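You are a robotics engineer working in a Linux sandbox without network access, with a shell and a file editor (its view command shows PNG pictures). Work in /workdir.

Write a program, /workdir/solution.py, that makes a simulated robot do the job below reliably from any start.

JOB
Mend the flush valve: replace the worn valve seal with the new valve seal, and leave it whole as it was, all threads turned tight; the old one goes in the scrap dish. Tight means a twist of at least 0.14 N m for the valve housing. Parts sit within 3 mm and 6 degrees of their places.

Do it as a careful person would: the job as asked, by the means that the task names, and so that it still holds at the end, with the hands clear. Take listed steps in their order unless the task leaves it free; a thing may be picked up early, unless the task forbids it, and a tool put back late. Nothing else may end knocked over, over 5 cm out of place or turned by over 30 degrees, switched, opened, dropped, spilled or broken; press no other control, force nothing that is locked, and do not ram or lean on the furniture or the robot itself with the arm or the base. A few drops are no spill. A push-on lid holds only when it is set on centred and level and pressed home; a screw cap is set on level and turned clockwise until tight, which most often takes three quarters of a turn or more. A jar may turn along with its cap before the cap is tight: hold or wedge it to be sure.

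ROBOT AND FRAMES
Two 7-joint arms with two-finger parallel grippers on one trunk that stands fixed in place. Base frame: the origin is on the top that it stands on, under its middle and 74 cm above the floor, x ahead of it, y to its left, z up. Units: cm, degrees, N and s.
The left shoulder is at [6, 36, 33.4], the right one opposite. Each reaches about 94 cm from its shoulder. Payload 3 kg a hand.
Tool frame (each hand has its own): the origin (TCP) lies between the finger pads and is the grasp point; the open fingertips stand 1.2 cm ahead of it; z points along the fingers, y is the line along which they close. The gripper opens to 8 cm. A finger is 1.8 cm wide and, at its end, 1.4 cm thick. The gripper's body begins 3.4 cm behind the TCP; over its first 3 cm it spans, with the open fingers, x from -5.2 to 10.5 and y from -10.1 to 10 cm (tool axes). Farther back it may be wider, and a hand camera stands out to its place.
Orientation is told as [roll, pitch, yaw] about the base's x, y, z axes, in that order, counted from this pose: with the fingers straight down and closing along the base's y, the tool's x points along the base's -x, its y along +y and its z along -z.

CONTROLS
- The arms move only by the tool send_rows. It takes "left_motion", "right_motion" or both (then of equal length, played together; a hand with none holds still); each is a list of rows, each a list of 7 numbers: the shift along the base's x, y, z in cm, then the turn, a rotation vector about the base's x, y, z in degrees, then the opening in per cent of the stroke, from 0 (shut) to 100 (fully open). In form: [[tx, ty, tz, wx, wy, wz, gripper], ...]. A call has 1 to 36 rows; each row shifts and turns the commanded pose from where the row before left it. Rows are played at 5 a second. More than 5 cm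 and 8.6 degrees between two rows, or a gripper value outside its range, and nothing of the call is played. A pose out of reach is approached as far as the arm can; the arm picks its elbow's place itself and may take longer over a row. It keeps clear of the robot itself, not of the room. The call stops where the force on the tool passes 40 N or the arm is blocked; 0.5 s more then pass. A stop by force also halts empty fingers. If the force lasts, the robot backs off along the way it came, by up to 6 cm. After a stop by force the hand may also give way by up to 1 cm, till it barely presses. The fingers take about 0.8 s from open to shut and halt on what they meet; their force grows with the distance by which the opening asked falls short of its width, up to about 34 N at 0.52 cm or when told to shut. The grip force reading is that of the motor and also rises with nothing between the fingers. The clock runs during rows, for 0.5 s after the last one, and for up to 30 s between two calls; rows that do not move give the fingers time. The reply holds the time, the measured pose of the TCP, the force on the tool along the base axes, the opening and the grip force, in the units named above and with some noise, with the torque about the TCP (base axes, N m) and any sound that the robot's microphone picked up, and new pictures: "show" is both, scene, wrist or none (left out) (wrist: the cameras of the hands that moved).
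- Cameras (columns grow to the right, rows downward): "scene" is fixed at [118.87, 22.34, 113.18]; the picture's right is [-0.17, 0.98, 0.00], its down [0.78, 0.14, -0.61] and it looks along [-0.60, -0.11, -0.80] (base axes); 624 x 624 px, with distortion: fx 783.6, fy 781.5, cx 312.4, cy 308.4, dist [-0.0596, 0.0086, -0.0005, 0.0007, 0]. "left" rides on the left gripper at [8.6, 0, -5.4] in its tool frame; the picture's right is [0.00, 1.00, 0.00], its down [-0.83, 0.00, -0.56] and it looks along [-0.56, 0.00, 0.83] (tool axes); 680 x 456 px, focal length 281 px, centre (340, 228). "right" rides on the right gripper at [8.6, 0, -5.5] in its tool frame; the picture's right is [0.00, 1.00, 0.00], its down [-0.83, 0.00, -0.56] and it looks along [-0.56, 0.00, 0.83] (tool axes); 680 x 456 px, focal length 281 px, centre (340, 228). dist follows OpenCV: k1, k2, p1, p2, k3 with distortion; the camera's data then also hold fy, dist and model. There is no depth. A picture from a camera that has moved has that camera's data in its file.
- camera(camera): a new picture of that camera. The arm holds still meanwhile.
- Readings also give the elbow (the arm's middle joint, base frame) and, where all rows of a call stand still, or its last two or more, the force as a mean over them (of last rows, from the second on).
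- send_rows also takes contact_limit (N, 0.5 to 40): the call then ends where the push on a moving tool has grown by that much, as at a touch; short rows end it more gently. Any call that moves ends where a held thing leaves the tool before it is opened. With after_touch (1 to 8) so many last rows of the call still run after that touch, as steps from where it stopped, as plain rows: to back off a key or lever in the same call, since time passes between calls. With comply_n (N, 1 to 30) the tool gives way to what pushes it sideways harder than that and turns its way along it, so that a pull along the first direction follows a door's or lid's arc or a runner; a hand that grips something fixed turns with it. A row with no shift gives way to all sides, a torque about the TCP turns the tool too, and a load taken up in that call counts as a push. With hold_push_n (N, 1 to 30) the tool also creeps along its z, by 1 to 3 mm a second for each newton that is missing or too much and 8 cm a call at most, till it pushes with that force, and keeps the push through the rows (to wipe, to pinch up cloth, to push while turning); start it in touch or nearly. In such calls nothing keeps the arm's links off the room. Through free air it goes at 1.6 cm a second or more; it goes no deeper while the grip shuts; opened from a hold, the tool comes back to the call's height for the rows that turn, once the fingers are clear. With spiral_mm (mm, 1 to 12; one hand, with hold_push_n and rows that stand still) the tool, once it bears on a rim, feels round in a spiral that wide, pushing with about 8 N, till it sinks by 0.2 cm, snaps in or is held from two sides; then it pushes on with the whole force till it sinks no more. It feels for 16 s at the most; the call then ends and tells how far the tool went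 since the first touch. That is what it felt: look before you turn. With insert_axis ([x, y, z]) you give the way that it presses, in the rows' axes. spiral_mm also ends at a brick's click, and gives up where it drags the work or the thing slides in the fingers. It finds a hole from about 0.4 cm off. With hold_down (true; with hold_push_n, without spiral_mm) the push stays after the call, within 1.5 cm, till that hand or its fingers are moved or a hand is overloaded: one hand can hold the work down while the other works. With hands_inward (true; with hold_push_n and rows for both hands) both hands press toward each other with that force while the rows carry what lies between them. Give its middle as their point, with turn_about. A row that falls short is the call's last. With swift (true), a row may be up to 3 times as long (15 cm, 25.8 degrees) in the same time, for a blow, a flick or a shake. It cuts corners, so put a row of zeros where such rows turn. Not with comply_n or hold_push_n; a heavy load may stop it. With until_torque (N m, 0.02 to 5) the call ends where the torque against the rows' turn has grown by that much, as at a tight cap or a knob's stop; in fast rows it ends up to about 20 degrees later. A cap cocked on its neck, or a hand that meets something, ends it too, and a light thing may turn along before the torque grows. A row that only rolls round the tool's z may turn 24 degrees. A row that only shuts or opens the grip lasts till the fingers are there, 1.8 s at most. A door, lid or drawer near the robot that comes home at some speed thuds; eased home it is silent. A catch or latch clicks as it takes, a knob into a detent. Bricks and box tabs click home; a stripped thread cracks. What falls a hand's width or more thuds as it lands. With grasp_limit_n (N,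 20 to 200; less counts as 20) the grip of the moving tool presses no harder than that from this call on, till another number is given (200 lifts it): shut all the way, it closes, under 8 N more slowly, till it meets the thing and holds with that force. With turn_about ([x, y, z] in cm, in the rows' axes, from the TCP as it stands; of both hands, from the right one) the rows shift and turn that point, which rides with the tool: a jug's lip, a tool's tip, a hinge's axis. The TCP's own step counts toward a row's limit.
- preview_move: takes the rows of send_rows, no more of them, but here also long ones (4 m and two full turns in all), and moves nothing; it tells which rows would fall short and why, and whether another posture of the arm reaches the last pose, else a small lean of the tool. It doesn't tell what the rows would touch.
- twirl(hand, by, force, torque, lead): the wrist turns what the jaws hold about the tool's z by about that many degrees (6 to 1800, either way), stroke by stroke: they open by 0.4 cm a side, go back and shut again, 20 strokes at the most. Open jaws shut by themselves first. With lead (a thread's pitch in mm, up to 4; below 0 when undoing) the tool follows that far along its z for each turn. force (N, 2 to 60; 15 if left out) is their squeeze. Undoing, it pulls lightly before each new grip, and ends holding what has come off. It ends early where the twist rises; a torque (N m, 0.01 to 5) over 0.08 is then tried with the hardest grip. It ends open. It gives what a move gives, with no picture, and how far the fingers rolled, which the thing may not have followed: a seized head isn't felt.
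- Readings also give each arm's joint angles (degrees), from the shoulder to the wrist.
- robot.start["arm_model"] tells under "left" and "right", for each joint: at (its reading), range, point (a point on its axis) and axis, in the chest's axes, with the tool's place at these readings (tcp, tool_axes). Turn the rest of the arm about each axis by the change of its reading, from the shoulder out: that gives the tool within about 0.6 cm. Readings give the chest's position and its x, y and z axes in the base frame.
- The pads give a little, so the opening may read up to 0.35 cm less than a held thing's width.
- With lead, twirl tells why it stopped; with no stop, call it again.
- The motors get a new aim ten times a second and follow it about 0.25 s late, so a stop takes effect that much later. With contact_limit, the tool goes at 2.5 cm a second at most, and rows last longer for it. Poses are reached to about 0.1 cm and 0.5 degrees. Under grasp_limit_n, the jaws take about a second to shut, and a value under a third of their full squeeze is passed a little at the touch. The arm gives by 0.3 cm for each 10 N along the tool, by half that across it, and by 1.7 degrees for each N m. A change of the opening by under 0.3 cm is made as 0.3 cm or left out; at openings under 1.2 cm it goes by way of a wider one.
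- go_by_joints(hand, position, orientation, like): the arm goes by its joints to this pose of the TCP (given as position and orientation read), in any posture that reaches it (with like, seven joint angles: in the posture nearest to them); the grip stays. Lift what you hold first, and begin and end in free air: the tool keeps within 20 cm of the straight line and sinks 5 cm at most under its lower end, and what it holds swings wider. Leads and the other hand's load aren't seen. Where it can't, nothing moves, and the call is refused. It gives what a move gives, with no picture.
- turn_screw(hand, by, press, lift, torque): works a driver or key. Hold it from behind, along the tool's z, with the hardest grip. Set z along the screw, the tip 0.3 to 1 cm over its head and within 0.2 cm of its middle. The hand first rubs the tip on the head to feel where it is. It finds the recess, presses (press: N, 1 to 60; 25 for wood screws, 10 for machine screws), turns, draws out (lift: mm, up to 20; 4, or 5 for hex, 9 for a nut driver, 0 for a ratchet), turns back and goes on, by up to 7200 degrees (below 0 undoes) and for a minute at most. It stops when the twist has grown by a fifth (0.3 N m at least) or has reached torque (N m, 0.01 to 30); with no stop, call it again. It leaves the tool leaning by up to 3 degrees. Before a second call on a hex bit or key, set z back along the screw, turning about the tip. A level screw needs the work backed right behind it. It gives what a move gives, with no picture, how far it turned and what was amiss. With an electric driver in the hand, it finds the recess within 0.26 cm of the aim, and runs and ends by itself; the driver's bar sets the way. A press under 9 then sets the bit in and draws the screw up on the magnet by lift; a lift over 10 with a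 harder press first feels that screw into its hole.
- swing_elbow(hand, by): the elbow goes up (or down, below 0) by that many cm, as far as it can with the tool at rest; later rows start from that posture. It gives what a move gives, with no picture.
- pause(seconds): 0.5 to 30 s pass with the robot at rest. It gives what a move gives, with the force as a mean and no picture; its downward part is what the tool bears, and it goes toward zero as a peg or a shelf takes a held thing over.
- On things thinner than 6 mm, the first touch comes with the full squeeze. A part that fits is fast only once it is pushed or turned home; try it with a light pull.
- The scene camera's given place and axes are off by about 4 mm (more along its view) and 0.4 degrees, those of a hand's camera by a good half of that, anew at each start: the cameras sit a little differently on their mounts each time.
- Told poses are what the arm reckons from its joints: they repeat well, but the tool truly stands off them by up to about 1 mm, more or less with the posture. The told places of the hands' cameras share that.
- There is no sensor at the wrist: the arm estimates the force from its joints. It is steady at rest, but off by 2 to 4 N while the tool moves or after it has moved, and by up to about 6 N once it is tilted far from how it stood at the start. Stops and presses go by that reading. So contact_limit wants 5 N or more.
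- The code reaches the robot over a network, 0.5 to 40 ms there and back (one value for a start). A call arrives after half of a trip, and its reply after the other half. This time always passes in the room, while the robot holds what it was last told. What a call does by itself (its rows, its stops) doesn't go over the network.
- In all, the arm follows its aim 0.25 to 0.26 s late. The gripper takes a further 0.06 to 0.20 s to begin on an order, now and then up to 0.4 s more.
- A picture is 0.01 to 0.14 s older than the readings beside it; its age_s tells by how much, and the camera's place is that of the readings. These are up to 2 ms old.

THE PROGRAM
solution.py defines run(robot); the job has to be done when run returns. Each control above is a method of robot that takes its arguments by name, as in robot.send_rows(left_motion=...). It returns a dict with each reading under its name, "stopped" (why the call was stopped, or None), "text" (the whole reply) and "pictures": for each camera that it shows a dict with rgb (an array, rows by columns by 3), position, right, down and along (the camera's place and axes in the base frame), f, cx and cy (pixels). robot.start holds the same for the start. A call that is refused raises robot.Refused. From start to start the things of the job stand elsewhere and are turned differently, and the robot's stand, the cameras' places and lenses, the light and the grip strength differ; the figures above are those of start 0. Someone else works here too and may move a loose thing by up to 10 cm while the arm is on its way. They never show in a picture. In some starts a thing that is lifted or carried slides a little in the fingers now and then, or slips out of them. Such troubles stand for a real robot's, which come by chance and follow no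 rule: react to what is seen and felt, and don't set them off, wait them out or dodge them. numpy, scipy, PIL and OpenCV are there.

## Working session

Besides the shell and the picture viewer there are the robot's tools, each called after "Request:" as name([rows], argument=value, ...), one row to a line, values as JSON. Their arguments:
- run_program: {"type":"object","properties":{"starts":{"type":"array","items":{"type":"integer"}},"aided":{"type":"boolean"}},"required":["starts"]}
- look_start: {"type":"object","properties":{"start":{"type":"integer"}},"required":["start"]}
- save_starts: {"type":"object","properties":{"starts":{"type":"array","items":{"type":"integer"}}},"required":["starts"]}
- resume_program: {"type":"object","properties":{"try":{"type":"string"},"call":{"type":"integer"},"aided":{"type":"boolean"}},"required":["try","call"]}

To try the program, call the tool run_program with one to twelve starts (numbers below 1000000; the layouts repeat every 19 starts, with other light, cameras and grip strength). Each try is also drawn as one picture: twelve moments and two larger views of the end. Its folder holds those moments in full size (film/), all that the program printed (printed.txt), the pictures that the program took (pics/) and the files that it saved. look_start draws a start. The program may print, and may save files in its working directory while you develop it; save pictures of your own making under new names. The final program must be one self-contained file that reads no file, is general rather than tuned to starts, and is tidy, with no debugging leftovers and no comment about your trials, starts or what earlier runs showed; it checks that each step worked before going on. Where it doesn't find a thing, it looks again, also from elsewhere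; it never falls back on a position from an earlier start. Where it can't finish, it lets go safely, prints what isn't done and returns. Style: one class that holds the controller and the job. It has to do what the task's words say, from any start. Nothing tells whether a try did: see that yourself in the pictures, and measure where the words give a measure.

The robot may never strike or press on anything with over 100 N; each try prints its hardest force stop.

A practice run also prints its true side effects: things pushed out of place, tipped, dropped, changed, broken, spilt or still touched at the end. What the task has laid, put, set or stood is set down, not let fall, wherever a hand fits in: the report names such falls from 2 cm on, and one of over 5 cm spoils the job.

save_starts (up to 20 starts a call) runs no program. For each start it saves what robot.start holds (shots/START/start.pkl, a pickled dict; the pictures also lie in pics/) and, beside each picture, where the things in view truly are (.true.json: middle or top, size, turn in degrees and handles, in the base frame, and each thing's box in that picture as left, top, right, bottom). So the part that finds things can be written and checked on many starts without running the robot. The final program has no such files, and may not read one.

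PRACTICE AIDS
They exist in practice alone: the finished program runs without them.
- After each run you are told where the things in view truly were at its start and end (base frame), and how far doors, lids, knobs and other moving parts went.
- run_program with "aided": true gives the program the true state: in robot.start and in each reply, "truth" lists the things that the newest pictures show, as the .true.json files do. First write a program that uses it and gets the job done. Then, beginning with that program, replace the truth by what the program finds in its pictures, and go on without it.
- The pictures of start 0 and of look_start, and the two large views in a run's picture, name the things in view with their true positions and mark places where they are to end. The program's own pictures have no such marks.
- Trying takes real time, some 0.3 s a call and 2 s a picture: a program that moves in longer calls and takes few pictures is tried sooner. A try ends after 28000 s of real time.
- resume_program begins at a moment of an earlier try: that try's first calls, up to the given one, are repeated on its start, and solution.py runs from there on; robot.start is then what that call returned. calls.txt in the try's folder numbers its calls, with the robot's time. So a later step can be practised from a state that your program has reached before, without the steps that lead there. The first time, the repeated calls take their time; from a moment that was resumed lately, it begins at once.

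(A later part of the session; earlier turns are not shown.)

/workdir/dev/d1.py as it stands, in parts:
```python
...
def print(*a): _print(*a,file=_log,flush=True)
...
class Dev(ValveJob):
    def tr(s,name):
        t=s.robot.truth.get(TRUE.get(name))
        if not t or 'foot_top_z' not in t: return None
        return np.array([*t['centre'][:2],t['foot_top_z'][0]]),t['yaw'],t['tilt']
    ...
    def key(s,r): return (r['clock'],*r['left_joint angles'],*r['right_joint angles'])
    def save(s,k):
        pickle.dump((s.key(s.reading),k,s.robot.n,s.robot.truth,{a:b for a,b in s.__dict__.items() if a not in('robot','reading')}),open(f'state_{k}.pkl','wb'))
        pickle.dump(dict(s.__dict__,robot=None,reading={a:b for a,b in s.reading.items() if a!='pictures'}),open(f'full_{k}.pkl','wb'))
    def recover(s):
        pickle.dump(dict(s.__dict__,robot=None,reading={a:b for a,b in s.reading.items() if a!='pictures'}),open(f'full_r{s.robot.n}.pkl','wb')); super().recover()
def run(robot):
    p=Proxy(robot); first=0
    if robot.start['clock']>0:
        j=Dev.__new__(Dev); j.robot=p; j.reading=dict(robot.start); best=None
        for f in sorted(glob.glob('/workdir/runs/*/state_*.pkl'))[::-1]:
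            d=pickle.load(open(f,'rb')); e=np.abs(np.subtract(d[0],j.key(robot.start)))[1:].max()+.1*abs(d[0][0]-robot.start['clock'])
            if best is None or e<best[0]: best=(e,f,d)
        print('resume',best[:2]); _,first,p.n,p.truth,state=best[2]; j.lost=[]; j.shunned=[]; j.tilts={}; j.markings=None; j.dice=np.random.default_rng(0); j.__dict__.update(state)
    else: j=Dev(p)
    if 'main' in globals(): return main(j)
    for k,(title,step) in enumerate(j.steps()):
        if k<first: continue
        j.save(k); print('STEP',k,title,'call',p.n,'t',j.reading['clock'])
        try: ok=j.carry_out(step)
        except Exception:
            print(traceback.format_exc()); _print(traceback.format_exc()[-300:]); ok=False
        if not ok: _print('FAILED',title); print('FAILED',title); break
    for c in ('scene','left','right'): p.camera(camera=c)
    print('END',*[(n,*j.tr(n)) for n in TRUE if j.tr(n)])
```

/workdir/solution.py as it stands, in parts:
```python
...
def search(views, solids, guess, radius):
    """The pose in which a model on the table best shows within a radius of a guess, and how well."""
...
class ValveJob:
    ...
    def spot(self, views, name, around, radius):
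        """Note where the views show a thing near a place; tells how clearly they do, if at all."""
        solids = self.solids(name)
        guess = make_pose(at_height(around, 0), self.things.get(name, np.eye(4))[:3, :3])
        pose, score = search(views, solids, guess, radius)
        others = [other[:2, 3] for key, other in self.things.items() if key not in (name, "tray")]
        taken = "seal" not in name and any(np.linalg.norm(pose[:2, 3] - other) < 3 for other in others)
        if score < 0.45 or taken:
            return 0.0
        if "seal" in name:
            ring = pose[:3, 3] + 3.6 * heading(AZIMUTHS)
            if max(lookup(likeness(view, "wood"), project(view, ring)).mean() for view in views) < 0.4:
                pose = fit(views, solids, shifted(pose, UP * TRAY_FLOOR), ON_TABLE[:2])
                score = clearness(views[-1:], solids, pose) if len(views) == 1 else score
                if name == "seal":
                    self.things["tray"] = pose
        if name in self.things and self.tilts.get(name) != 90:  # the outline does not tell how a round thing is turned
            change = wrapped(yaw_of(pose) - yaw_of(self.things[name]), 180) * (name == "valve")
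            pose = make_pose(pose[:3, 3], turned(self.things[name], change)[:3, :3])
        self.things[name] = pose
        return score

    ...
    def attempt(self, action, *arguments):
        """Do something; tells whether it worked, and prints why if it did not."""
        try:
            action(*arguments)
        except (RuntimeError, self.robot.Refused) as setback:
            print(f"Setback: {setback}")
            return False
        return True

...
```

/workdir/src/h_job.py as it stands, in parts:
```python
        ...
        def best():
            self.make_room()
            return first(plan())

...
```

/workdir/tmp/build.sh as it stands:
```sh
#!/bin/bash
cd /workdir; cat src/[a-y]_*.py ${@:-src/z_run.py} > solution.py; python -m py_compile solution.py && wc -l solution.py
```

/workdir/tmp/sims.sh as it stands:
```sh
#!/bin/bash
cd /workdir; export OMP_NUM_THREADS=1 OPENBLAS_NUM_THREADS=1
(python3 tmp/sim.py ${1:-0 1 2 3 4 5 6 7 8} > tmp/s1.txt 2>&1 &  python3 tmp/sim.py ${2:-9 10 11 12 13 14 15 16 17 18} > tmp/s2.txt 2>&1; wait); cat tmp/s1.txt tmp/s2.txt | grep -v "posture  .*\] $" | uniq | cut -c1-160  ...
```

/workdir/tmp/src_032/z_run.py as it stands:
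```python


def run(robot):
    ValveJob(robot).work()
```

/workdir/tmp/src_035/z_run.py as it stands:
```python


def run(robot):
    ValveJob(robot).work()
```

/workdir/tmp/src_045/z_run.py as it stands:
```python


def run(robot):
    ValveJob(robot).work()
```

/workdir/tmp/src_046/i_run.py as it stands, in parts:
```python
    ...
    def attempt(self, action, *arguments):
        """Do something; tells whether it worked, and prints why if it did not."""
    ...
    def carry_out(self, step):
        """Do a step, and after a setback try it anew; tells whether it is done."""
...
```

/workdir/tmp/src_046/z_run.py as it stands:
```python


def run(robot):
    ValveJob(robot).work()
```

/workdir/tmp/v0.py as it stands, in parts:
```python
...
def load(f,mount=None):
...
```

View /workdir/runs/046_start54/film.png

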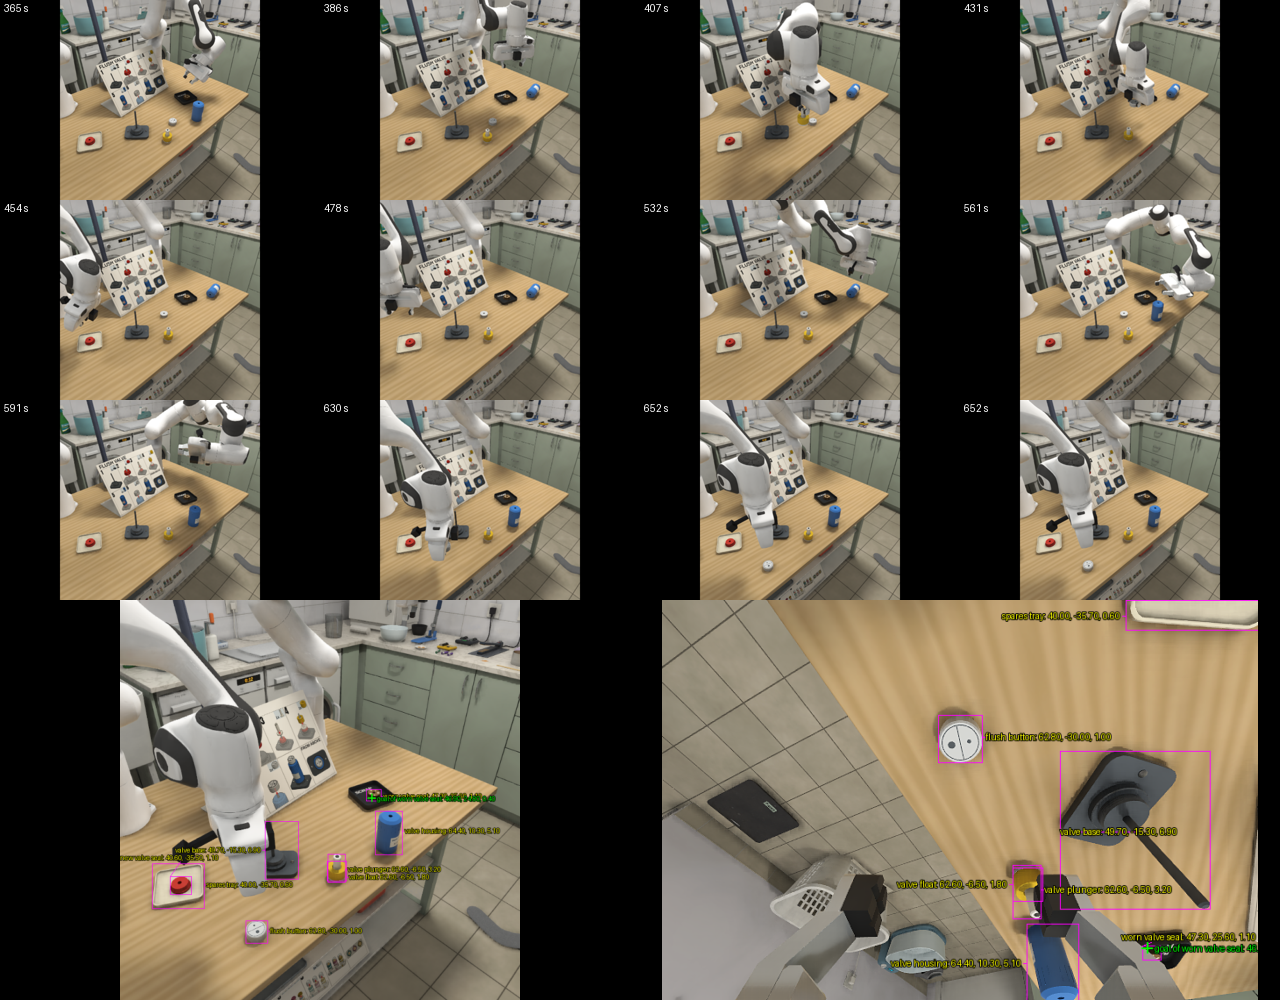

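```bash
cd /workdir && ls runs/038_start41/full_r* ; grep -n "Setback\|left the tool\|STEP" runs/038_start41/log.txt | cut -c1-200; python3 - <<'E'
import sys; sys.path.insert(0,'tmp'); from ed import *
rep('dev/d1.py',"""    def recover(s):
""","""    def recover(s):
        if hasattr(s,'step'): s.save(s.step,f'_r{s.robot.n}')
""")
rep('dev/d1.py',"""    def save(s,k):
""","""    def save(s,k,tag=''):
        s.step=k
""")
rep('dev/d1.py',"open(f'state_{k}.pkl','wb')","open(f'state_{k}{tag}.pkl','wb')")
rep('dev/d1.py',"""        pickle.dump(dict(s.__dict__,robot=None,reading={a:b for a,b in s.reading.items() if a!='pictures'}),open(f'full_{k}.pkl','wb'))""","""        if not tag: pickle.dump(dict(s.__dict__,robot=None,reading={a:b for a,b in s.reading.items() if a!='pictures'}),open(f'full_{k}.pkl','wb'))""")
rep('dev/d1.py',"""j.__dict__.update(state)
""","""j.__dict__.update(state)
        if '_r' in best[1].split('/')[-1] and 'main' not in globals(): any(j.attempt(j.recover) for _ in range(3))
""")
E
cat > dev/x1.py <<'E'
def main(j):
    d=pickle.load(open('/workdir/runs/038_start41/full_r316.pkl','rb')); d.pop('robot'); d.pop('reading'); j.__dict__.update(d); j.robot.n=316
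    print(j.lost,j.loads,j.stack)
    for k in range(3):
        try:
            if j.attempt(j.recover): break
        except Exception: print(traceback.format_exc()); return
        finally: print('AFTER',j.tilts,j.lost,*[(n,j.things.get(n,np.eye(4))[:3,3],j.tr(n)) for n in ('seal',)])
    j.save(6); print(j.carry_out(j.fit_seal)); j.save(7); print(j.carry_out(j.fit_plunger)); j.save(8)
    j.robot.camera(camera='scene')
E
tmp/build.sh dev/d1.py dev/x1.py
```

```text
runs/038_start41/full_r221.pkl
runs/038_start41/full_r316.pkl
1:STEP 0 look over the table call 0 t 0.0
16:STEP 1 pull the button off call 17 t 34.6
47:STEP 2 unscrew the housing call 47 t 102.4
170:STEP 3 lift the plunger off call 161 t 265.7
190:STEP 4 pull the worn seal off call 180 t 295.8
234:Setback: the worn seal does not come up the rod
289:STEP 5 lay the worn seal in the scrap dish call 275 t 489.7
301:STEP 6 put the new seal on call 285 t 506.9
332:   .316 553s l 16  p[45.47, -14.84, 26.0] o[0.0, -0.1, -12.3] f[-0.3, -0.2, 1.2] tz0.21 w0.0 heard: thud, thud stopped in row 8 (left hand): the held thing left the tool; the commanded pose is now
333:Setback: the left hand has lost the seal
390:STEP 7 push the seal home with the plunger call 370 t 623.8
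420:STEP 8 set the housing on call 399 t 664.7
451:STEP 9 turn the housing tight call 427 t 710.7
545:STEP 10 press the button on call 511 t 832.5
570:STEP 11 stand the valve back in its place call 535 t 865.0
589:STEP 12 take the hands clear call 553 t 891.5
1926 solution.py
```

Request:
resume_program(try="038_start41", call=316, aided=true)

```text
start 41: the program ran to its end; ended at 748 s after 138 calls; force stops 0; side effects: none; picture: runs/047_start41/film.png
truly, at the start (base frame, cm): valve base middle [43.0, 8.7, 6.9], turned 98.0 degrees; new valve seal middle [17.7, -12.9, 1.1], turned 45.0 degrees; valve housing middle [43.0, 8.7, 7.3], turned 98.0 degrees; flush button middle [43.0, 8.7, 13.4], turned 98.0 degrees; scrap dish top [58.3, 24.4, 0.4], turned -110.0 degrees; scrap dish middle [58.3, 24.4, 1.1], turned 70.0 degrees; valve leaflet middle [24.6, 24.5, 13.3], turned 31.0 degrees
truly, at the end (base frame, cm): valve base middle [52.8, 2.0, 6.9], turned 81.0 degrees; new valve seal middle [52.9, 2.0, 4.1], turned 67.0 degrees; valve plunger middle [52.8, 1.9, 8.0], turned -10.0 degrees; valve float middle [52.8, 1.8, 6.6], turned 3.0 degrees; valve housing middle [31.6, 2.9, 5.1], turned 169.0 degrees; flush button middle [38.3, -10.5, 1.0], turned 26.0 degrees; worn valve seal middle [59.1, 25.0, 1.1], turned 28.0 degrees; scrap dish top [58.9, 24.0, 0.4], turned -110.0 degrees; scrap dish middle [58.9, 24.0, 1.1], turned 70.0 degrees; valve leaflet middle [24.6, 24.5, 13.3], turned 31.0 degrees; spares tray middle [17.6, -13.2, 0.6], turned 45.0 degrees
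```

```bash
cd /workdir && cut -c1-200 runs/047_start41/log.txt | sed 's/, /,/g' | grep -v "^   \.[0-9].* [23] " | head -150
```

```text
resume (np.float64(26.009999999999984),'/workdir/runs/038_start41/state_7.pkl')
[('left','seal')] {'left': None,'right': None} {'base': 0.0}
   .318 557s l 9  p[45.48,-14.84,34.0] o[-0.2,33.9,14.7] f[-0.5,3.0,0.7] tz0.0 w1.6 
  spot#320 seal 23 [ 40.12 -17.61   0.  ] 0.0 err [-0.08 -0.21  0.  ] yaw 55.0 tilt 180
  spot#320 seal 23 [ 40.15 -17.56   0.  ] 0.0 err [-0.05 -0.16  0.  ] yaw 55.0 tilt 180
  spot#320 seal 23 [ 40.15 -17.56   0.  ] 0.0 err [-0.05 -0.16  0.  ] yaw 55.0 tilt 180
   .321 561s l 14  p[40.16,-17.52,13.46] o[0.2,0.0,-59.9] f[-1.7,0.4,1.6] tz0.07 w1.6 
  spot#323 seal 2 [ 40.15 -17.4    0.  ] 0.0 err [-0.05  0.    0.  ] yaw 55.0 tilt 180
   .325 564s l 6  p[40.14,-17.44,4.34] o[-0.2,0.3,-59.8] f[-0.7,0.0,1.2] tz0.03 w6.22 
  spot#326 seal 3 [ 40.34 -17.75   0.  ] 0.0 err [ 0.14 -0.35  0.  ] yaw 55.0 tilt 180
  spot#326 seal 3 [ 40.17 -17.42   0.  ] 0.0 err [-0.03 -0.02  0.  ] yaw 55.0 tilt 180
  spot#326 seal 3 [ 40.17 -17.42   0.  ] 0.0 err [-0.03 -0.02  0.  ] yaw 55.0 tilt 180
   .327 567s l 11  p[40.16,-17.48,19.09] o[-0.1,0.2,-59.9] f[-0.7,1.3,-0.1] tz-0.03 w6.22 
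   .328 570s l 5  p[40.12,-17.35,13.36] o[0.0,-0.3,-59.9] f[0.4,-0.1,-0.2] tz0.0 w6.22 
  spot#330 seal 2 [ 40.14 -17.39   0.  ] 0.0 err [-0.06  0.01  0.  ] yaw 55.0 tilt 180
   .332 572s l 6  p[40.17,-17.45,4.43] o[0.2,0.2,-59.9] f[-2.0,0.9,0.4] tz0.16 w6.22 
  spot#333 seal 2 [ 40.17 -17.42   0.  ] 0.0 err [-0.03 -0.02  0.  ] yaw 55.0 tilt 180
   .335 575s l 5 {'contact_limit': 8} p[40.17,-17.38,1.94] o[-0.1,-0.1,-60.4] f[-0.6,0.7,0.9] tz0.04 w6.22 
  learn#338 seal [ 40.14 -17.45   0.  ] up [-0. -0.] err [0.04 0.05 0.  ] yaw 0 55.0 tilt 180
   .339 580s l 7  p[40.13,-17.44,13.43] o[0.2,0.3,-60.0] f[-0.4,1.0,0.9] tz0.13 w3.71 
   .340 586s l 25  p[52.0,11.97,36.03] o[-90.0,45.2,-60.0] f[2.9,3.4,1.2] tz-0.2 w3.71 
   .343 595s r 36  p[43.03,6.77,35.93] o[-90.5,74.9,120.0] f[0.1,1.0,-3.2] tz-0.04 w6.26 
   .344 597s r 5  p[43.08,6.83,35.97] o[-90.1,44.9,120.1] f[-1.5,0.9,0.3] tz-0.22 w6.26 
   .346 601s r 21 {'contact_limit': 8} p[50.92,11.17,35.93] o[-90.1,45.0,120.2] f[-0.8,1.5,0.0] tz-0.13 w6.26 
   .350 608s l 8  p[59.75,16.5,35.84] o[-90.2,45.2,-60.1] f[-0.2,3.1,3.0] tz-0.14 w5.58 
   .351 615s l 29  p[25.03,65.98,45.95] o[0.0,-0.2,15.1] f[-0.5,0.8,0.0] tz-0.01 w5.58 
   .353 623s r 29  p[43.46,-19.47,13.47] o[0.0,-0.2,89.9] f[3.6,1.5,0.4] tz-0.06 w3.74 
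  check#355 seal [ 43.46 -19.47  12.09] up [-0. -0.] err [-0.04 -0.07 -0.01] yaw -60 60.0 tilt 0
   .356 625s r 6  p[43.46,-19.48,4.37] o[0.0,-0.2,89.9] f[0.9,1.0,-0.5] tz-0.08 w3.74 
   .357 627s r 5 {'contact_limit': 8} p[43.55,-19.49,2.37] o[0.1,0.3,89.9] f[0.1,1.4,1.4] tz0.07 w3.74 
   .358 629s r 20 {'contact_limit': 5} p[43.56,-19.52,1.37] o[0.1,0.4,89.9] f[0.3,-0.1,0.6] tz-0.05 w3.77 stopped in row 10 (right hand): the force on the tool changed by as much as was asked; t
   .360 632s r 7  p[43.57,-19.5,13.37] o[0.0,0.3,89.9] f[0.7,1.0,0.5] tz-0.14 w5.54 
  spot#361 seal 2 [ 43.56 -19.49   0.  ] -60.1 err [-0.04 -0.09  0.  ] yaw 59.0 tilt 0
   .362 635s r 9  p[43.5,-19.5,34.02] o[-0.2,34.0,105.1] f[0.9,2.9,0.3] tz-0.27 w5.54 
  spot#364 seal 23 [ 43.59 -19.56   0.  ] -60.1 err [-0.01 -0.16  0.  ] yaw 59.0 tilt 0
  spot#364 seal 23 [ 43.61 -19.65   0.  ] -60.1 err [ 0.01 -0.25  0.  ] yaw 59.0 tilt 0
  spot#364 seal 23 [ 43.61 -19.65   0.  ] -60.1 err [ 0.01 -0.25  0.  ] yaw 59.0 tilt 0
   .365 638s r 9  p[43.64,-19.7,13.36] o[0.1,-0.1,119.7] f[0.7,-0.5,0.6] tz-0.01 w5.54 
  spot#367 seal 2 [ 43.76 -19.74   0.  ] -60.1 err [ 0.16 -0.34  0.  ] yaw 59.0 tilt 0
   .369 641s r 6  p[43.74,-19.76,4.39] o[0.1,-0.1,119.7] f[1.0,2.6,1.4] tz-0.01 w6.15 
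  spot#370 seal 3 [ 43.65 -19.52   0.  ] -60.1 err [ 0.05 -0.12  0.  ] yaw 59.0 tilt 0
  spot#370 seal 3 [ 43.81 -19.82   0.  ] -60.1 err [ 0.21 -0.42  0.  ] yaw 59.0 tilt 0
  spot#370 seal 3 [ 43.65 -19.52   0.  ] -60.1 err [ 0.05 -0.12  0.  ] yaw 59.0 tilt 0
   .371 644s r 11  p[43.79,-19.71,18.98] o[0.1,0.0,120.2] f[2.4,1.3,-0.2] tz-0.07 w6.15 
AFTER {} [] ('seal',array([ 43.65,-19.52,  0.  ]),(array([ 43.6,-19.4,  0. ]),59.0,0))
   .372 646s r 5  p[43.63,-19.52,13.39] o[0.0,0.2,134.4] f[3.3,0.3,1.8] tz0.15 w6.15 
  spot#374 seal 2 [ 43.62 -19.43   0.  ] -60.1 err [ 0.02 -0.03  0.  ] yaw 59.0 tilt 0
   .376 649s r 6  p[43.59,-19.4,4.4] o[-0.1,-0.1,135.2] f[1.7,1.2,-0.1] tz-0.06 w6.15 
  spot#377 seal 2 [ 43.66 -19.48   0.  ] -60.1 err [ 0.06 -0.08  0.  ] yaw 59.0 tilt 0
   .379 652s r 5 {'contact_limit': 8} p[43.69,-19.53,2.01] o[-0.1,-0.1,134.9] f[1.9,2.0,0.3] tz0.08 w6.15 
   .380 653s r 4 {'contact_limit': 7} p[43.64,-19.42,1.38] o[0.3,0.2,134.8] f[1.0,0.3,1.9] tz0.04 w6.15 
  learn#382 seal [ 43.71 -19.45   0.  ] up [0. 0.] err [ 0.11 -0.05  0.  ] yaw -60 60.0 tilt 0
   .383 657s r 7  p[43.63,-19.48,13.33] o[0.3,0.2,134.9] f[0.0,1.5,-1.1] tz-0.19 w3.67 
   .384 660s r 14  p[52.69,1.81,19.4] o[0.2,0.2,142.3] f[3.2,1.2,0.0] tz-0.19 w3.67 
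  check#386 seal [52.75  1.84 18.02] up [-0. -0.] err [0.05 0.04 0.02] yaw -53 68.0 tilt 0
  spot#386 valve 2 [52.68  1.92  0.  ] 81.3 err [-0.02  0.02  0.  ] yaw 81.0 tilt 0
   .387 662s r 7  p[52.14,1.27,16.58] o[0.2,0.2,142.2] f[2.3,-0.8,0.8] tz0.13 w3.67 
   .390 666s r 8 {'contact_limit': 6} p[52.16,1.28,15.18] o[0.2,0.2,142.2] f[0.8,0.7,0.2] tz0.1 w3.67 stopped in row 5 (right hand): the force on the tool changed by as much as was asked; the co
  check#393 seal [52.21  1.22 14.78] up [-0. -0.] err [ 0.11 -0.08 -0.02] yaw -53 68.0 tilt 0
  spot#393 valve 2 [52.71  1.9   0.  ] 81.3 err [-0.09 -0.    0.  ] yaw 81.0 tilt 0
   .397 673s r 9 {'contact_limit': 6} p[52.68,1.98,14.95] o[0.1,0.2,142.3] f[2.4,1.6,1.7] tz0.08 w4.11 stopped in row 8 (right hand): the force on the tool changed by as much as was asked; the c
   .400 677s r 5  p[52.71,1.99,14.91] o[-0.1,0.3,142.3] f[2.4,2.9,6.7] tz-0.07 w4.28 
   .402 680s r 6  p[52.7,2.02,14.85] o[0.0,0.4,142.3] f[0.7,0.7,10.7] tz-0.04 w4.28 
   .404 682s r 7  p[52.64,2.03,14.51] o[0.0,0.3,142.3] f[1.2,1.6,4.6] tz0.1 w4.28 
   .406 685s r 7  p[52.72,1.98,14.22] o[-0.1,0.4,142.3] f[0.8,-0.4,7.3] tz-0.09 w4.28 
   .408 688s r 8  p[52.74,1.99,13.82] o[-0.1,0.3,142.3] f[1.5,1.9,7.0] tz0.12 w4.28 
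  check#410 seal [52.84  1.85 12.51] up [-0.01 -0.  ] err [ 0.14 -0.15  0.11] yaw -53 68.0 tilt 1
  spot#410 valve 2 [52.63  2.03  0.  ] 81.2 err [-0.07  0.03  0.  ] yaw 81.0 tilt 0
   .412 693s r 5  p[52.64,1.9,18.76] o[0.1,0.2,142.2] f[1.9,1.0,1.1] tz-0.11 w5.92 
  spot#413 valve 2 [52.77  1.98  0.  ] 81.3 err [ 0.07 -0.02  0.  ] yaw 81.0 tilt 0
   .415 695s r 5  p[52.74,2.01,24.59] o[0.2,0.2,141.7] f[1.2,1.5,-2.2] tz0.02 w5.92 
  spot#417 valve 2 [52.77  2.01  0.  ] 81.2 err [0.07 0.01 0.  ] yaw 81.0 tilt 0
   .419 698s r 5  p[52.74,2.05,17.98] o[-0.1,-0.1,141.2] f[1.0,0.8,0.7] tz0.06 w1.46 
   .421 705s r 27 {'contact_limit': 30} p[52.92,2.06,12.2] o[0.0,0.3,141.2] f[1.0,0.6,9.2] tz0.11 w1.46 
   .422 706s r 4  p[52.85,1.98,12.2] o[0.3,0.2,141.2] f[0.8,0.0,1.9] tz0.08 w1.46 
   .423 708s r 6  p[52.82,1.96,18.98] o[0.3,0.2,141.2] f[1.3,1.9,-0.2] tz-0.2 w1.46 
True
   .424 711s r 7  p[67.52,5.99,18.01] o[0.0,0.2,149.8] f[0.8,1.1,1.8] tz0.06 w1.46 
  spot#426 plunger 2 [67.54  6.01  0.  ] 59.9 err [0.04 0.01 0.  ] yaw 59.0 tilt 0
   .428 714s r 6  p[67.56,6.01,9.48] o[0.2,-0.2,150.3] f[1.7,2.5,0.7] tz0.0 w3.98 
  spot#429 plunger 2 [67.53  6.04  0.  ] 59.9 err [0.03 0.04 0.  ] yaw 59.0 tilt 0
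   .431 717s r 6 {'contact_limit': 8} p[67.6,6.03,6.68] o[0.1,-0.2,149.8] f[0.5,1.0,-1.1] tz0.03 w3.98 
  learn#434 plunger [67.56  6.08  0.  ] up [-0. -0.] err [ 0.06 -0.02  0.  ] yaw 60 59.0 tilt 0
   .435 721s r 8  p[67.53,6.03,18.06] o[0.0,0.2,149.8] f[3.3,2.5,-1.4] tz-0.05 w1.73 
   .436 724s r 12  p[52.68,2.0,24.15] o[0.2,0.3,96.3] f[0.8,1.8,-1.0] tz0.12 w1.67 
  check#438 plunger [52.68  2.01 18.02] up [0.01 0.  ] err [-0.02  0.01  0.02] yaw 6 -9.0 tilt 0
  spot#438 valve 2 [52.76  1.99  0.  ] 81.2 err [ 0.06 -0.01  0.  ] yaw 81.0 tilt 0
   .439 726s r 7  p[52.74,2.01,21.3] o[-0.3,0.0,96.3] f[0.9,1.8,-0.3] tz0.0 w1.67 
   .442 731s r 10 {'contact_limit': 7} p[52.81,1.95,18.89] o[0.3,0.4,96.3] f[0.8,1.0,-0.2] tz0.1 w1.67 
   .444 739s r 33 {'contact_limit': 24} p[52.85,1.99,11.06] o[0.0,0.3,96.4] f[1.3,-0.2,9.9] tz0.13 w1.67 
   .446 742s r 5  p[52.84,1.99,10.92] o[-0.1,0.2,96.4] f[-2.3,-3.6,23.0] tz0.19 w1.67 
   .447 744s r 6  p[52.74,1.93,10.91] o[0.1,0.4,96.4] f[0.8,1.5,3.1] tz0.06 w1.67 
  check#448 plunger [52.76  1.89  4.8 ] up [0. 0.] err [-0.04 -0.01  0.  ] yaw 7 -10.0 tilt 0
   .451 748s r 7  p[52.74,1.95,19.04] o[0.1,0.4,96.3] f[1.8,0.4,0.6] tz-0.13 w3.37 
  spot#452 valve 2 [52.77  1.9   0.  ] 81.4 err [-0.03 -0.1   0.  ] yaw 81.0 tilt 0
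True
```

View /workdir/runs/047_start41/film.png

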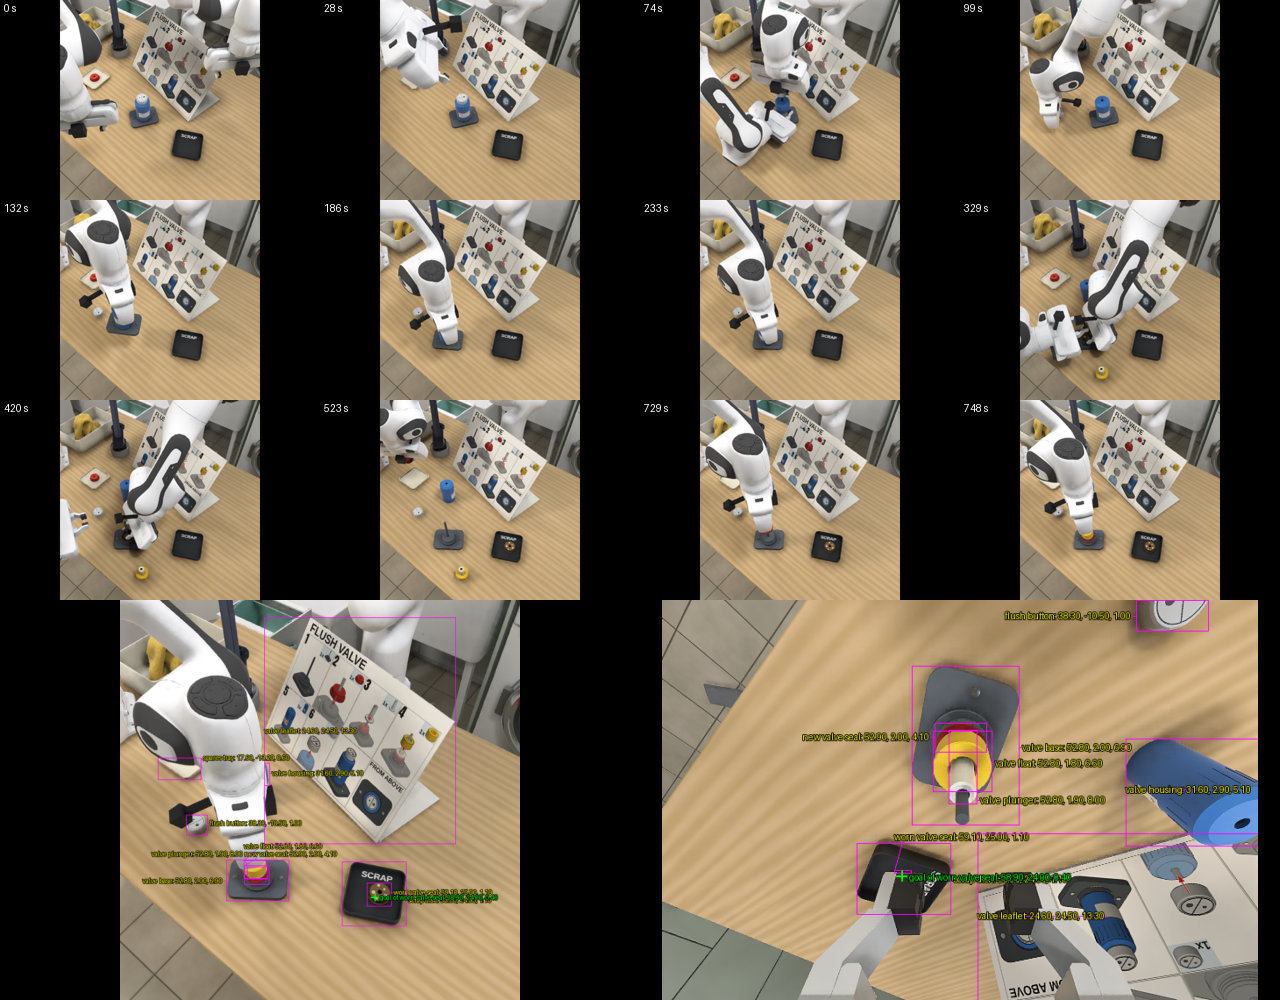

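```bash
cd /workdir && tmp/sims.sh | cut -c1-220; tmp/build.sh dev/d1.py
```

```text
START 0 [41.4 8.7] 1.7
 button left [62. 6.]; housing right [54. -2.]; plunger right [63. 15.]; worn seal left [54. 26.] lean 45; seal left [ 38. -10.] lean 20; posture right [-16 -2 56 155 3 26 7] [-10 -2 49 155 3 26 7] FAILED
 done 43 s rows 1563 joint moves 13
START 1 [33.9 -1.1] 2.2
 button left [ 48. -15.]; housing right [ 40. -18.]; plunger right [20. -2.]; worn seal right [59. 22.] lean 45; posture seal left [ 58 16 16 130 -8 34 -25] [-33 -19 87 142 29 43 -65] 
 done 63 s rows 1546 joint moves 4
START 2 [ 8.9 19.1] -1.0
 valve right [ 32. -32.] lean 45; button left [24. 2.]; housing left [48. 34.]; plunger left [64. 33.]; worn seal left [ 20. -15.] lean 45; seal right [15. -2.] lean -20; posture left [-26 23 94 156 -44 34 -43] [-25 24 9
Setback: no hand gets to work at the seal
 posture seal right [-32 39 95 159 -62 45 -92] [ 19 -5 33 159 6 25 47] 
 seal right [30. -6.]; posture seal left [-75 -13 137 140 17 31 48] [ 28 59 63 79 -53 73 -41] 
 posture valve right [-12 -4 5 145 20 97 14] [ 57 11 16 129 72 61 47] 
 valve right [ 9. 19.] lean 60; done 93 s rows 2238 joint moves 21
START 3 [43. 8.6] 0.7
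 button left [60. -2.]; housing right [ 46. -15.]; plunger right [68. 9.]; worn seal right [59. 23.] lean 45; posture seal left [ 35 15 40 136 -18 33 -61] [-50 -31 87 141 43 49 -1] 
 done 26 s rows 1578 joint moves 20
START 4 [40.2 -4.9] 3.2
 button left [56. 8.]; housing left [ 33. -27.]; plunger left [69. 8.]; posture worn seal left [-25 26 80 135 105 -1 39] [-16 35 16 105 36 65 47] 
 worn seal left [65. 28.] lean 45; done 24 s rows 1502 joint moves 9
START 5 [ 6.6 16.7] -1.0
 posture valve right [ -7 19 88 144 -60 11 -142] [ 9 -20 3 153 -16 73 -25] 
 valve right [ 36. -34.] lean 30; button left [ 50. -27.]; posture housing left [ 40 58 53 58 -43 81 8] [51 48 -8 64 6 68 -1] 
 housing left [ 58. -20.]; plunger left [ 33. -21.]; worn seal left [ 18. -19.] lean 45; seal right [20. 4.] lean 48; posture valve right [ 14 -24 21 166 -52 70 -40] [ 35 15 38 127 57 66 47] 
 valve right [ 7. 17.] lean 60; done 58 s rows 1891 joint moves 21
START 6 [42.5 -4.5] 2.5
 button left [57. 9.]; housing left [60. -3.]; plunger left [ 33. -30.]; worn seal left [66. 28.] lean 45; done 24 s rows 1520 joint moves 8
START 7 [ 49. -17.7] 2.7
 button right [54. 2.]; housing right [ 58. -48.]; plunger right [ 63. -30.]; worn seal right [40. 25.] lean 45; done 23 s rows 1463 joint moves 0
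START 8 [53. 8.9] 2.9
 button left [54. -9.]; posture housing right [ 73 25 -33 100 16 59 -71] [ 27 -13 33 151 11 41 -49] 
 housing right [27. 0.]; plunger right [69. 8.]; worn seal left [62. 28.] lean 45; posture seal left [ 22 24 48 128 -29 39 31] [102 35 -75 125 44 54 -25] 
 done 49 s rows 1551 joint moves 8
START 9 [35.5 3.4] 0.1
 valve right [40. -2.]; button left [64. 3.]; housing right [57. 6.]; plunger right [56. -8.]; worn seal left [52. 20.] lean 45; seal left [ 34. -24.] lean 35; valve right [35. 3.]; done 40 s rows 1704 joint moves 2
START 10 [40.9 5.9] 2.9
 button left [62. 6.]; housing right [21. 4.]; plunger right [54. 12.]; worn seal left [57. 26.] lean 45; done 43 s rows 1520 joint moves 4
START 11 [ 52.6 -14.7] 2.8
 button right [ 63. -45.]; housing right [ 63. -30.]; plunger right [ 54. -58.]; worn seal right [44. 15.] lean 45; done 27 s rows 1481 joint moves 0
START 12 [38.7 10.5] -1.0
 valve right [42. 0.]; button left [64. 6.]; housing left [58. -4.]; plunger left [ 30. -33.]; worn seal left [59. 27.] lean 45; posture valve right [ 90 1 -45 133 1 46 -91] [ 2 17 55 120 -18 51 -89] 
 valve right [39. 10.]; done 38 s rows 1681 joint moves 4
START 13 [43.9 1. ] 2.9
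 button left [ 32. -20.]; housing left [62. -2.]; plunger right [69. 12.]; worn seal left [55. 17.] lean 45; seal left [ 45. -18.] lean 20; done 35 s rows 1521 joint moves 4
START 14 [48.2 -7.8] 4.8
 button right [ 64. -20.]; housing right [39. 9.]; plunger left [ 51. -22.]; worn seal right [21. 4.] lean 45; done 20 s rows 1591 joint moves 2
START 15 [21.4 17.6] -1.0
 valve right [ 42. -24.]; button left [30. -6.]; posture housing left [ 21 43 52 85 -35 70 -42] [ 44 60 5 43 -4 78 -73] 
 housing left [ 62. -21.]; plunger left [ 32. -15.]; worn seal left [ 18. -19.] lean 45; posture seal left [ 54 -34 -77 165 -36 84 20] [ 65 14 -5 135 1 80 -1] 
 seal left [22. 8.] lean 48; valve right [21. 18.]; done 48 s rows 1955 joint moves 11
START 16 [ 49.8 -15.3] 3.5
 button left [60. 2.]; housing left [63. 15.]; plunger right [ 60. -50.]; worn seal left [48. 25.] lean 45; done 25 s rows 1562 joint moves 0
START 17 [53.4 8.1] 2.8
 button left [ 51. -12.]; posture housing right [ 72 25 -33 101 15 59 -42] [ 25 -4 31 142 3 41 -73] 
 housing right [32. 3.]; plunger right [69. 6.]; worn seal left [63. 30.] lean 45; done 36 s rows 1503 joint moves 6
START 18 [27.7 3.8] -1.0
 valve right [42. 0.]; button left [ 34. -18.]; housing left [62. 6.]; plunger right [30. -4.]; worn seal left [55. 28.] lean 45; seal left [75. 22.] lean 35; posture valve right [-20 2 66 133 -2 46 -88] [ 5 -15 57 143 1
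 valve right [28. 4.]; done 28 s rows 1845 joint moves 3
1916 solution.py
```

```bash
cd /workdir && ls runs | tail -5 && tail -5 solution.py && wc -l solution.py
```

```text
043_start51
044_start54
045_start44
046_start54
047_start41
        except Exception:
            print(traceback.format_exc()); _print(traceback.format_exc()[-300:]); ok=False
        if not ok: _print('FAILED',title); print('FAILED',title); break
    for c in ('scene','left','right'): p.camera(camera=c)
    print('END',*[(n,*j.tr(n)) for n in TRUE if j.tr(n)])
1916 solution.py
```

```bash
cd /workdir && tmp/build.sh && python3 - <<'E'
import ast,re,collections
s=open('solution.py').read(); t=ast.parse(s)
defs=[n.name for n in ast.walk(t) if isinstance(n,(ast.FunctionDef,ast.ClassDef))]+[x.id for n in t.body if isinstance(n,ast.Assign) for x in n.targets if isinstance(x,ast.Name)]
uses=collections.Counter([n.id for n in ast.walk(t) if isinstance(n,ast.Name) and isinstance(n.ctx,ast.Load)]+[n.attr for n in ast.walk(t) if isinstance(n,ast.Attribute) and isinstance(n.ctx,ast.Load)])
print('unused',[d for d in defs if not uses[d]])
print('unused attrs',{n.attr for n in ast.walk(t) if isinstance(n,ast.Attribute) and isinstance(n.ctx,ast.Store) and not uses[n.attr]})
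for f in ast.walk(t):
    if isinstance(f,ast.FunctionDef):
        loads={n.id for n in ast.walk(f) if isinstance(n,ast.Name) and isinstance(n.ctx,ast.Load)}
        st={n.id for n in ast.walk(f) if isinstance(n,ast.Name) and isinstance(n.ctx,ast.Store)}|{a.arg for a in f.args.args}
        u=st-loads-{'_','self'}
        if u: print(f.name,u)
print('longest',sorted(((len(l),i+1) for i,l in enumerate(s.split('\n'))))[-12:])
print([i+1 for i,m in enumerate(zip(*[s.split('\n')[k:] for k in range(3)])) if not any(m)])
print([ (i+1,l) for i,l in enumerate(s.split('\n')) if re.search(r'truth|open\(|pickle|debug|trial',l)])
E
grep -n -B3 "^    # ------" solution.py | head -60
```

```text
1843 solution.py
unused ['run', '__init__']
unused attrs set()
search {'share'}
longest [(111, 1137), (112, 244), (112, 603), (112, 1191), (112, 1264), (114, 315), (114, 583), (114, 1300), (116, 1602), (117, 851), (117, 1284), (119, 940)]
[187, 188]
[]
456-        self.home = None  # where the valve is to be left
457-        self.screwed = THREAD  # how far the housing is turned on
458-
459:    # ------------------------------------------------------------------ readings
--
471-    def standing(self, hand):
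472-        return self.balls(hand, self.joints(hand))
473-
474:    # ------------------------------------------------------------------ the arms' geometry
--
575-            misses.append(np.linalg.norm(error, axis=1))
576-        return np.stack(trace, 1), np.stack(misses, 1)
577-
578:    # ------------------------------------------------------------------ planning
--
648-        return list(best.values())
649-
650-
651:    # ------------------------------------------------------------------ moving
--
854-            raise RuntimeError(f"the {hand} hand does not get out of the way")
855-        self.resting[hand] = self.standing(hand)
856-
857:    # ------------------------------------------------------------------ seeing
--
1038-                  for pose in (base, shifted(base, UP * rise))]
1039-        return scores[1] > scores[0]
1040-
1041:    # ------------------------------------------------------------------ choosing how and where
--
1138-                chosen.append(spots[i])
1139-        return make_pose(np.reshape(chosen, (-1, 3)), np.eye(3))
1140-
1141:    # ------------------------------------------------------------------ handling
--
1327-        if foot[2, 3] < 17:
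1328-            self.move(hand, shifted(self.aim[hand], UP * (19 - foot[2, 3])), 1.5)
1329-
1330:    # ------------------------------------------------------------------ the steps of the job
--
1784-                ("stand the valve back in its place", self.return_valve),
1785-                ("take the hands clear", self.clear_hands)]
1786-
1787:    # ------------------------------------------------------------------ running the job
```

```bash
cd /workdir && python3 - <<'E'
import sys,re; sys.path.insert(0,'tmp'); from ed import *
for f,tail in (('a_head','\n'),('c_kin','\n')):
    s=open(f'src/{f}.py').read().rstrip('\n')+tail; open(f'src/{f}.py','w').write(s)
rep('e_see','''        if name in self.things and self.tilts.get(name) != 90:  # the outline does not tell how a round thing is turned
''','''        if name in self.things and self.tilts.get(name) != 90:  # a round outline does not tell the turn
''')
rep('i_run',"except (RuntimeError, self.robot.Refused) as setback:","except (RuntimeError, LookupError, ValueError, self.robot.Refused) as setback:")
E
tmp/build.sh; sed -n 180,192p solution.py; grep -n -B3 "\-\-\- moving" solution.py; cp -r src tmp/src_048
```

```text
1840 solution.py
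    cosine, normal = outer @ inner, np.cross(outer, inner)
    a = (cosine * (source @ inner) - goal @ outer) / (cosine ** 2 - 1)
    b = (cosine * (goal @ outer) - source @ inner) / (cosine ** 2 - 1)
    rest = ((goal * goal).sum(-1) - a ** 2 - b ** 2 - 2 * a * b * cosine) / (normal @ normal)
    middle = a[:, None] * outer + b[:, None] * inner
    middle += branch * np.sqrt(np.maximum(rest, 0))[:, None] * normal
    return angle_about(outer, middle, goal), angle_about(inner, source, middle), rest >= 0


def project(view, points):
    """Pixel columns and rows of points; those behind the camera fall far outside."""
    local = (points - view["camera"][:3, 3]) @ view["camera"][:3, :3]
    depth = local[..., 2:]
645-                                                 other=other, conditions=conditions))
646-        return list(best.values())
647-
648:    # ------------------------------------------------------------------ moving
grep: warning: stray \ before -
grep: warning: stray \ before -
```

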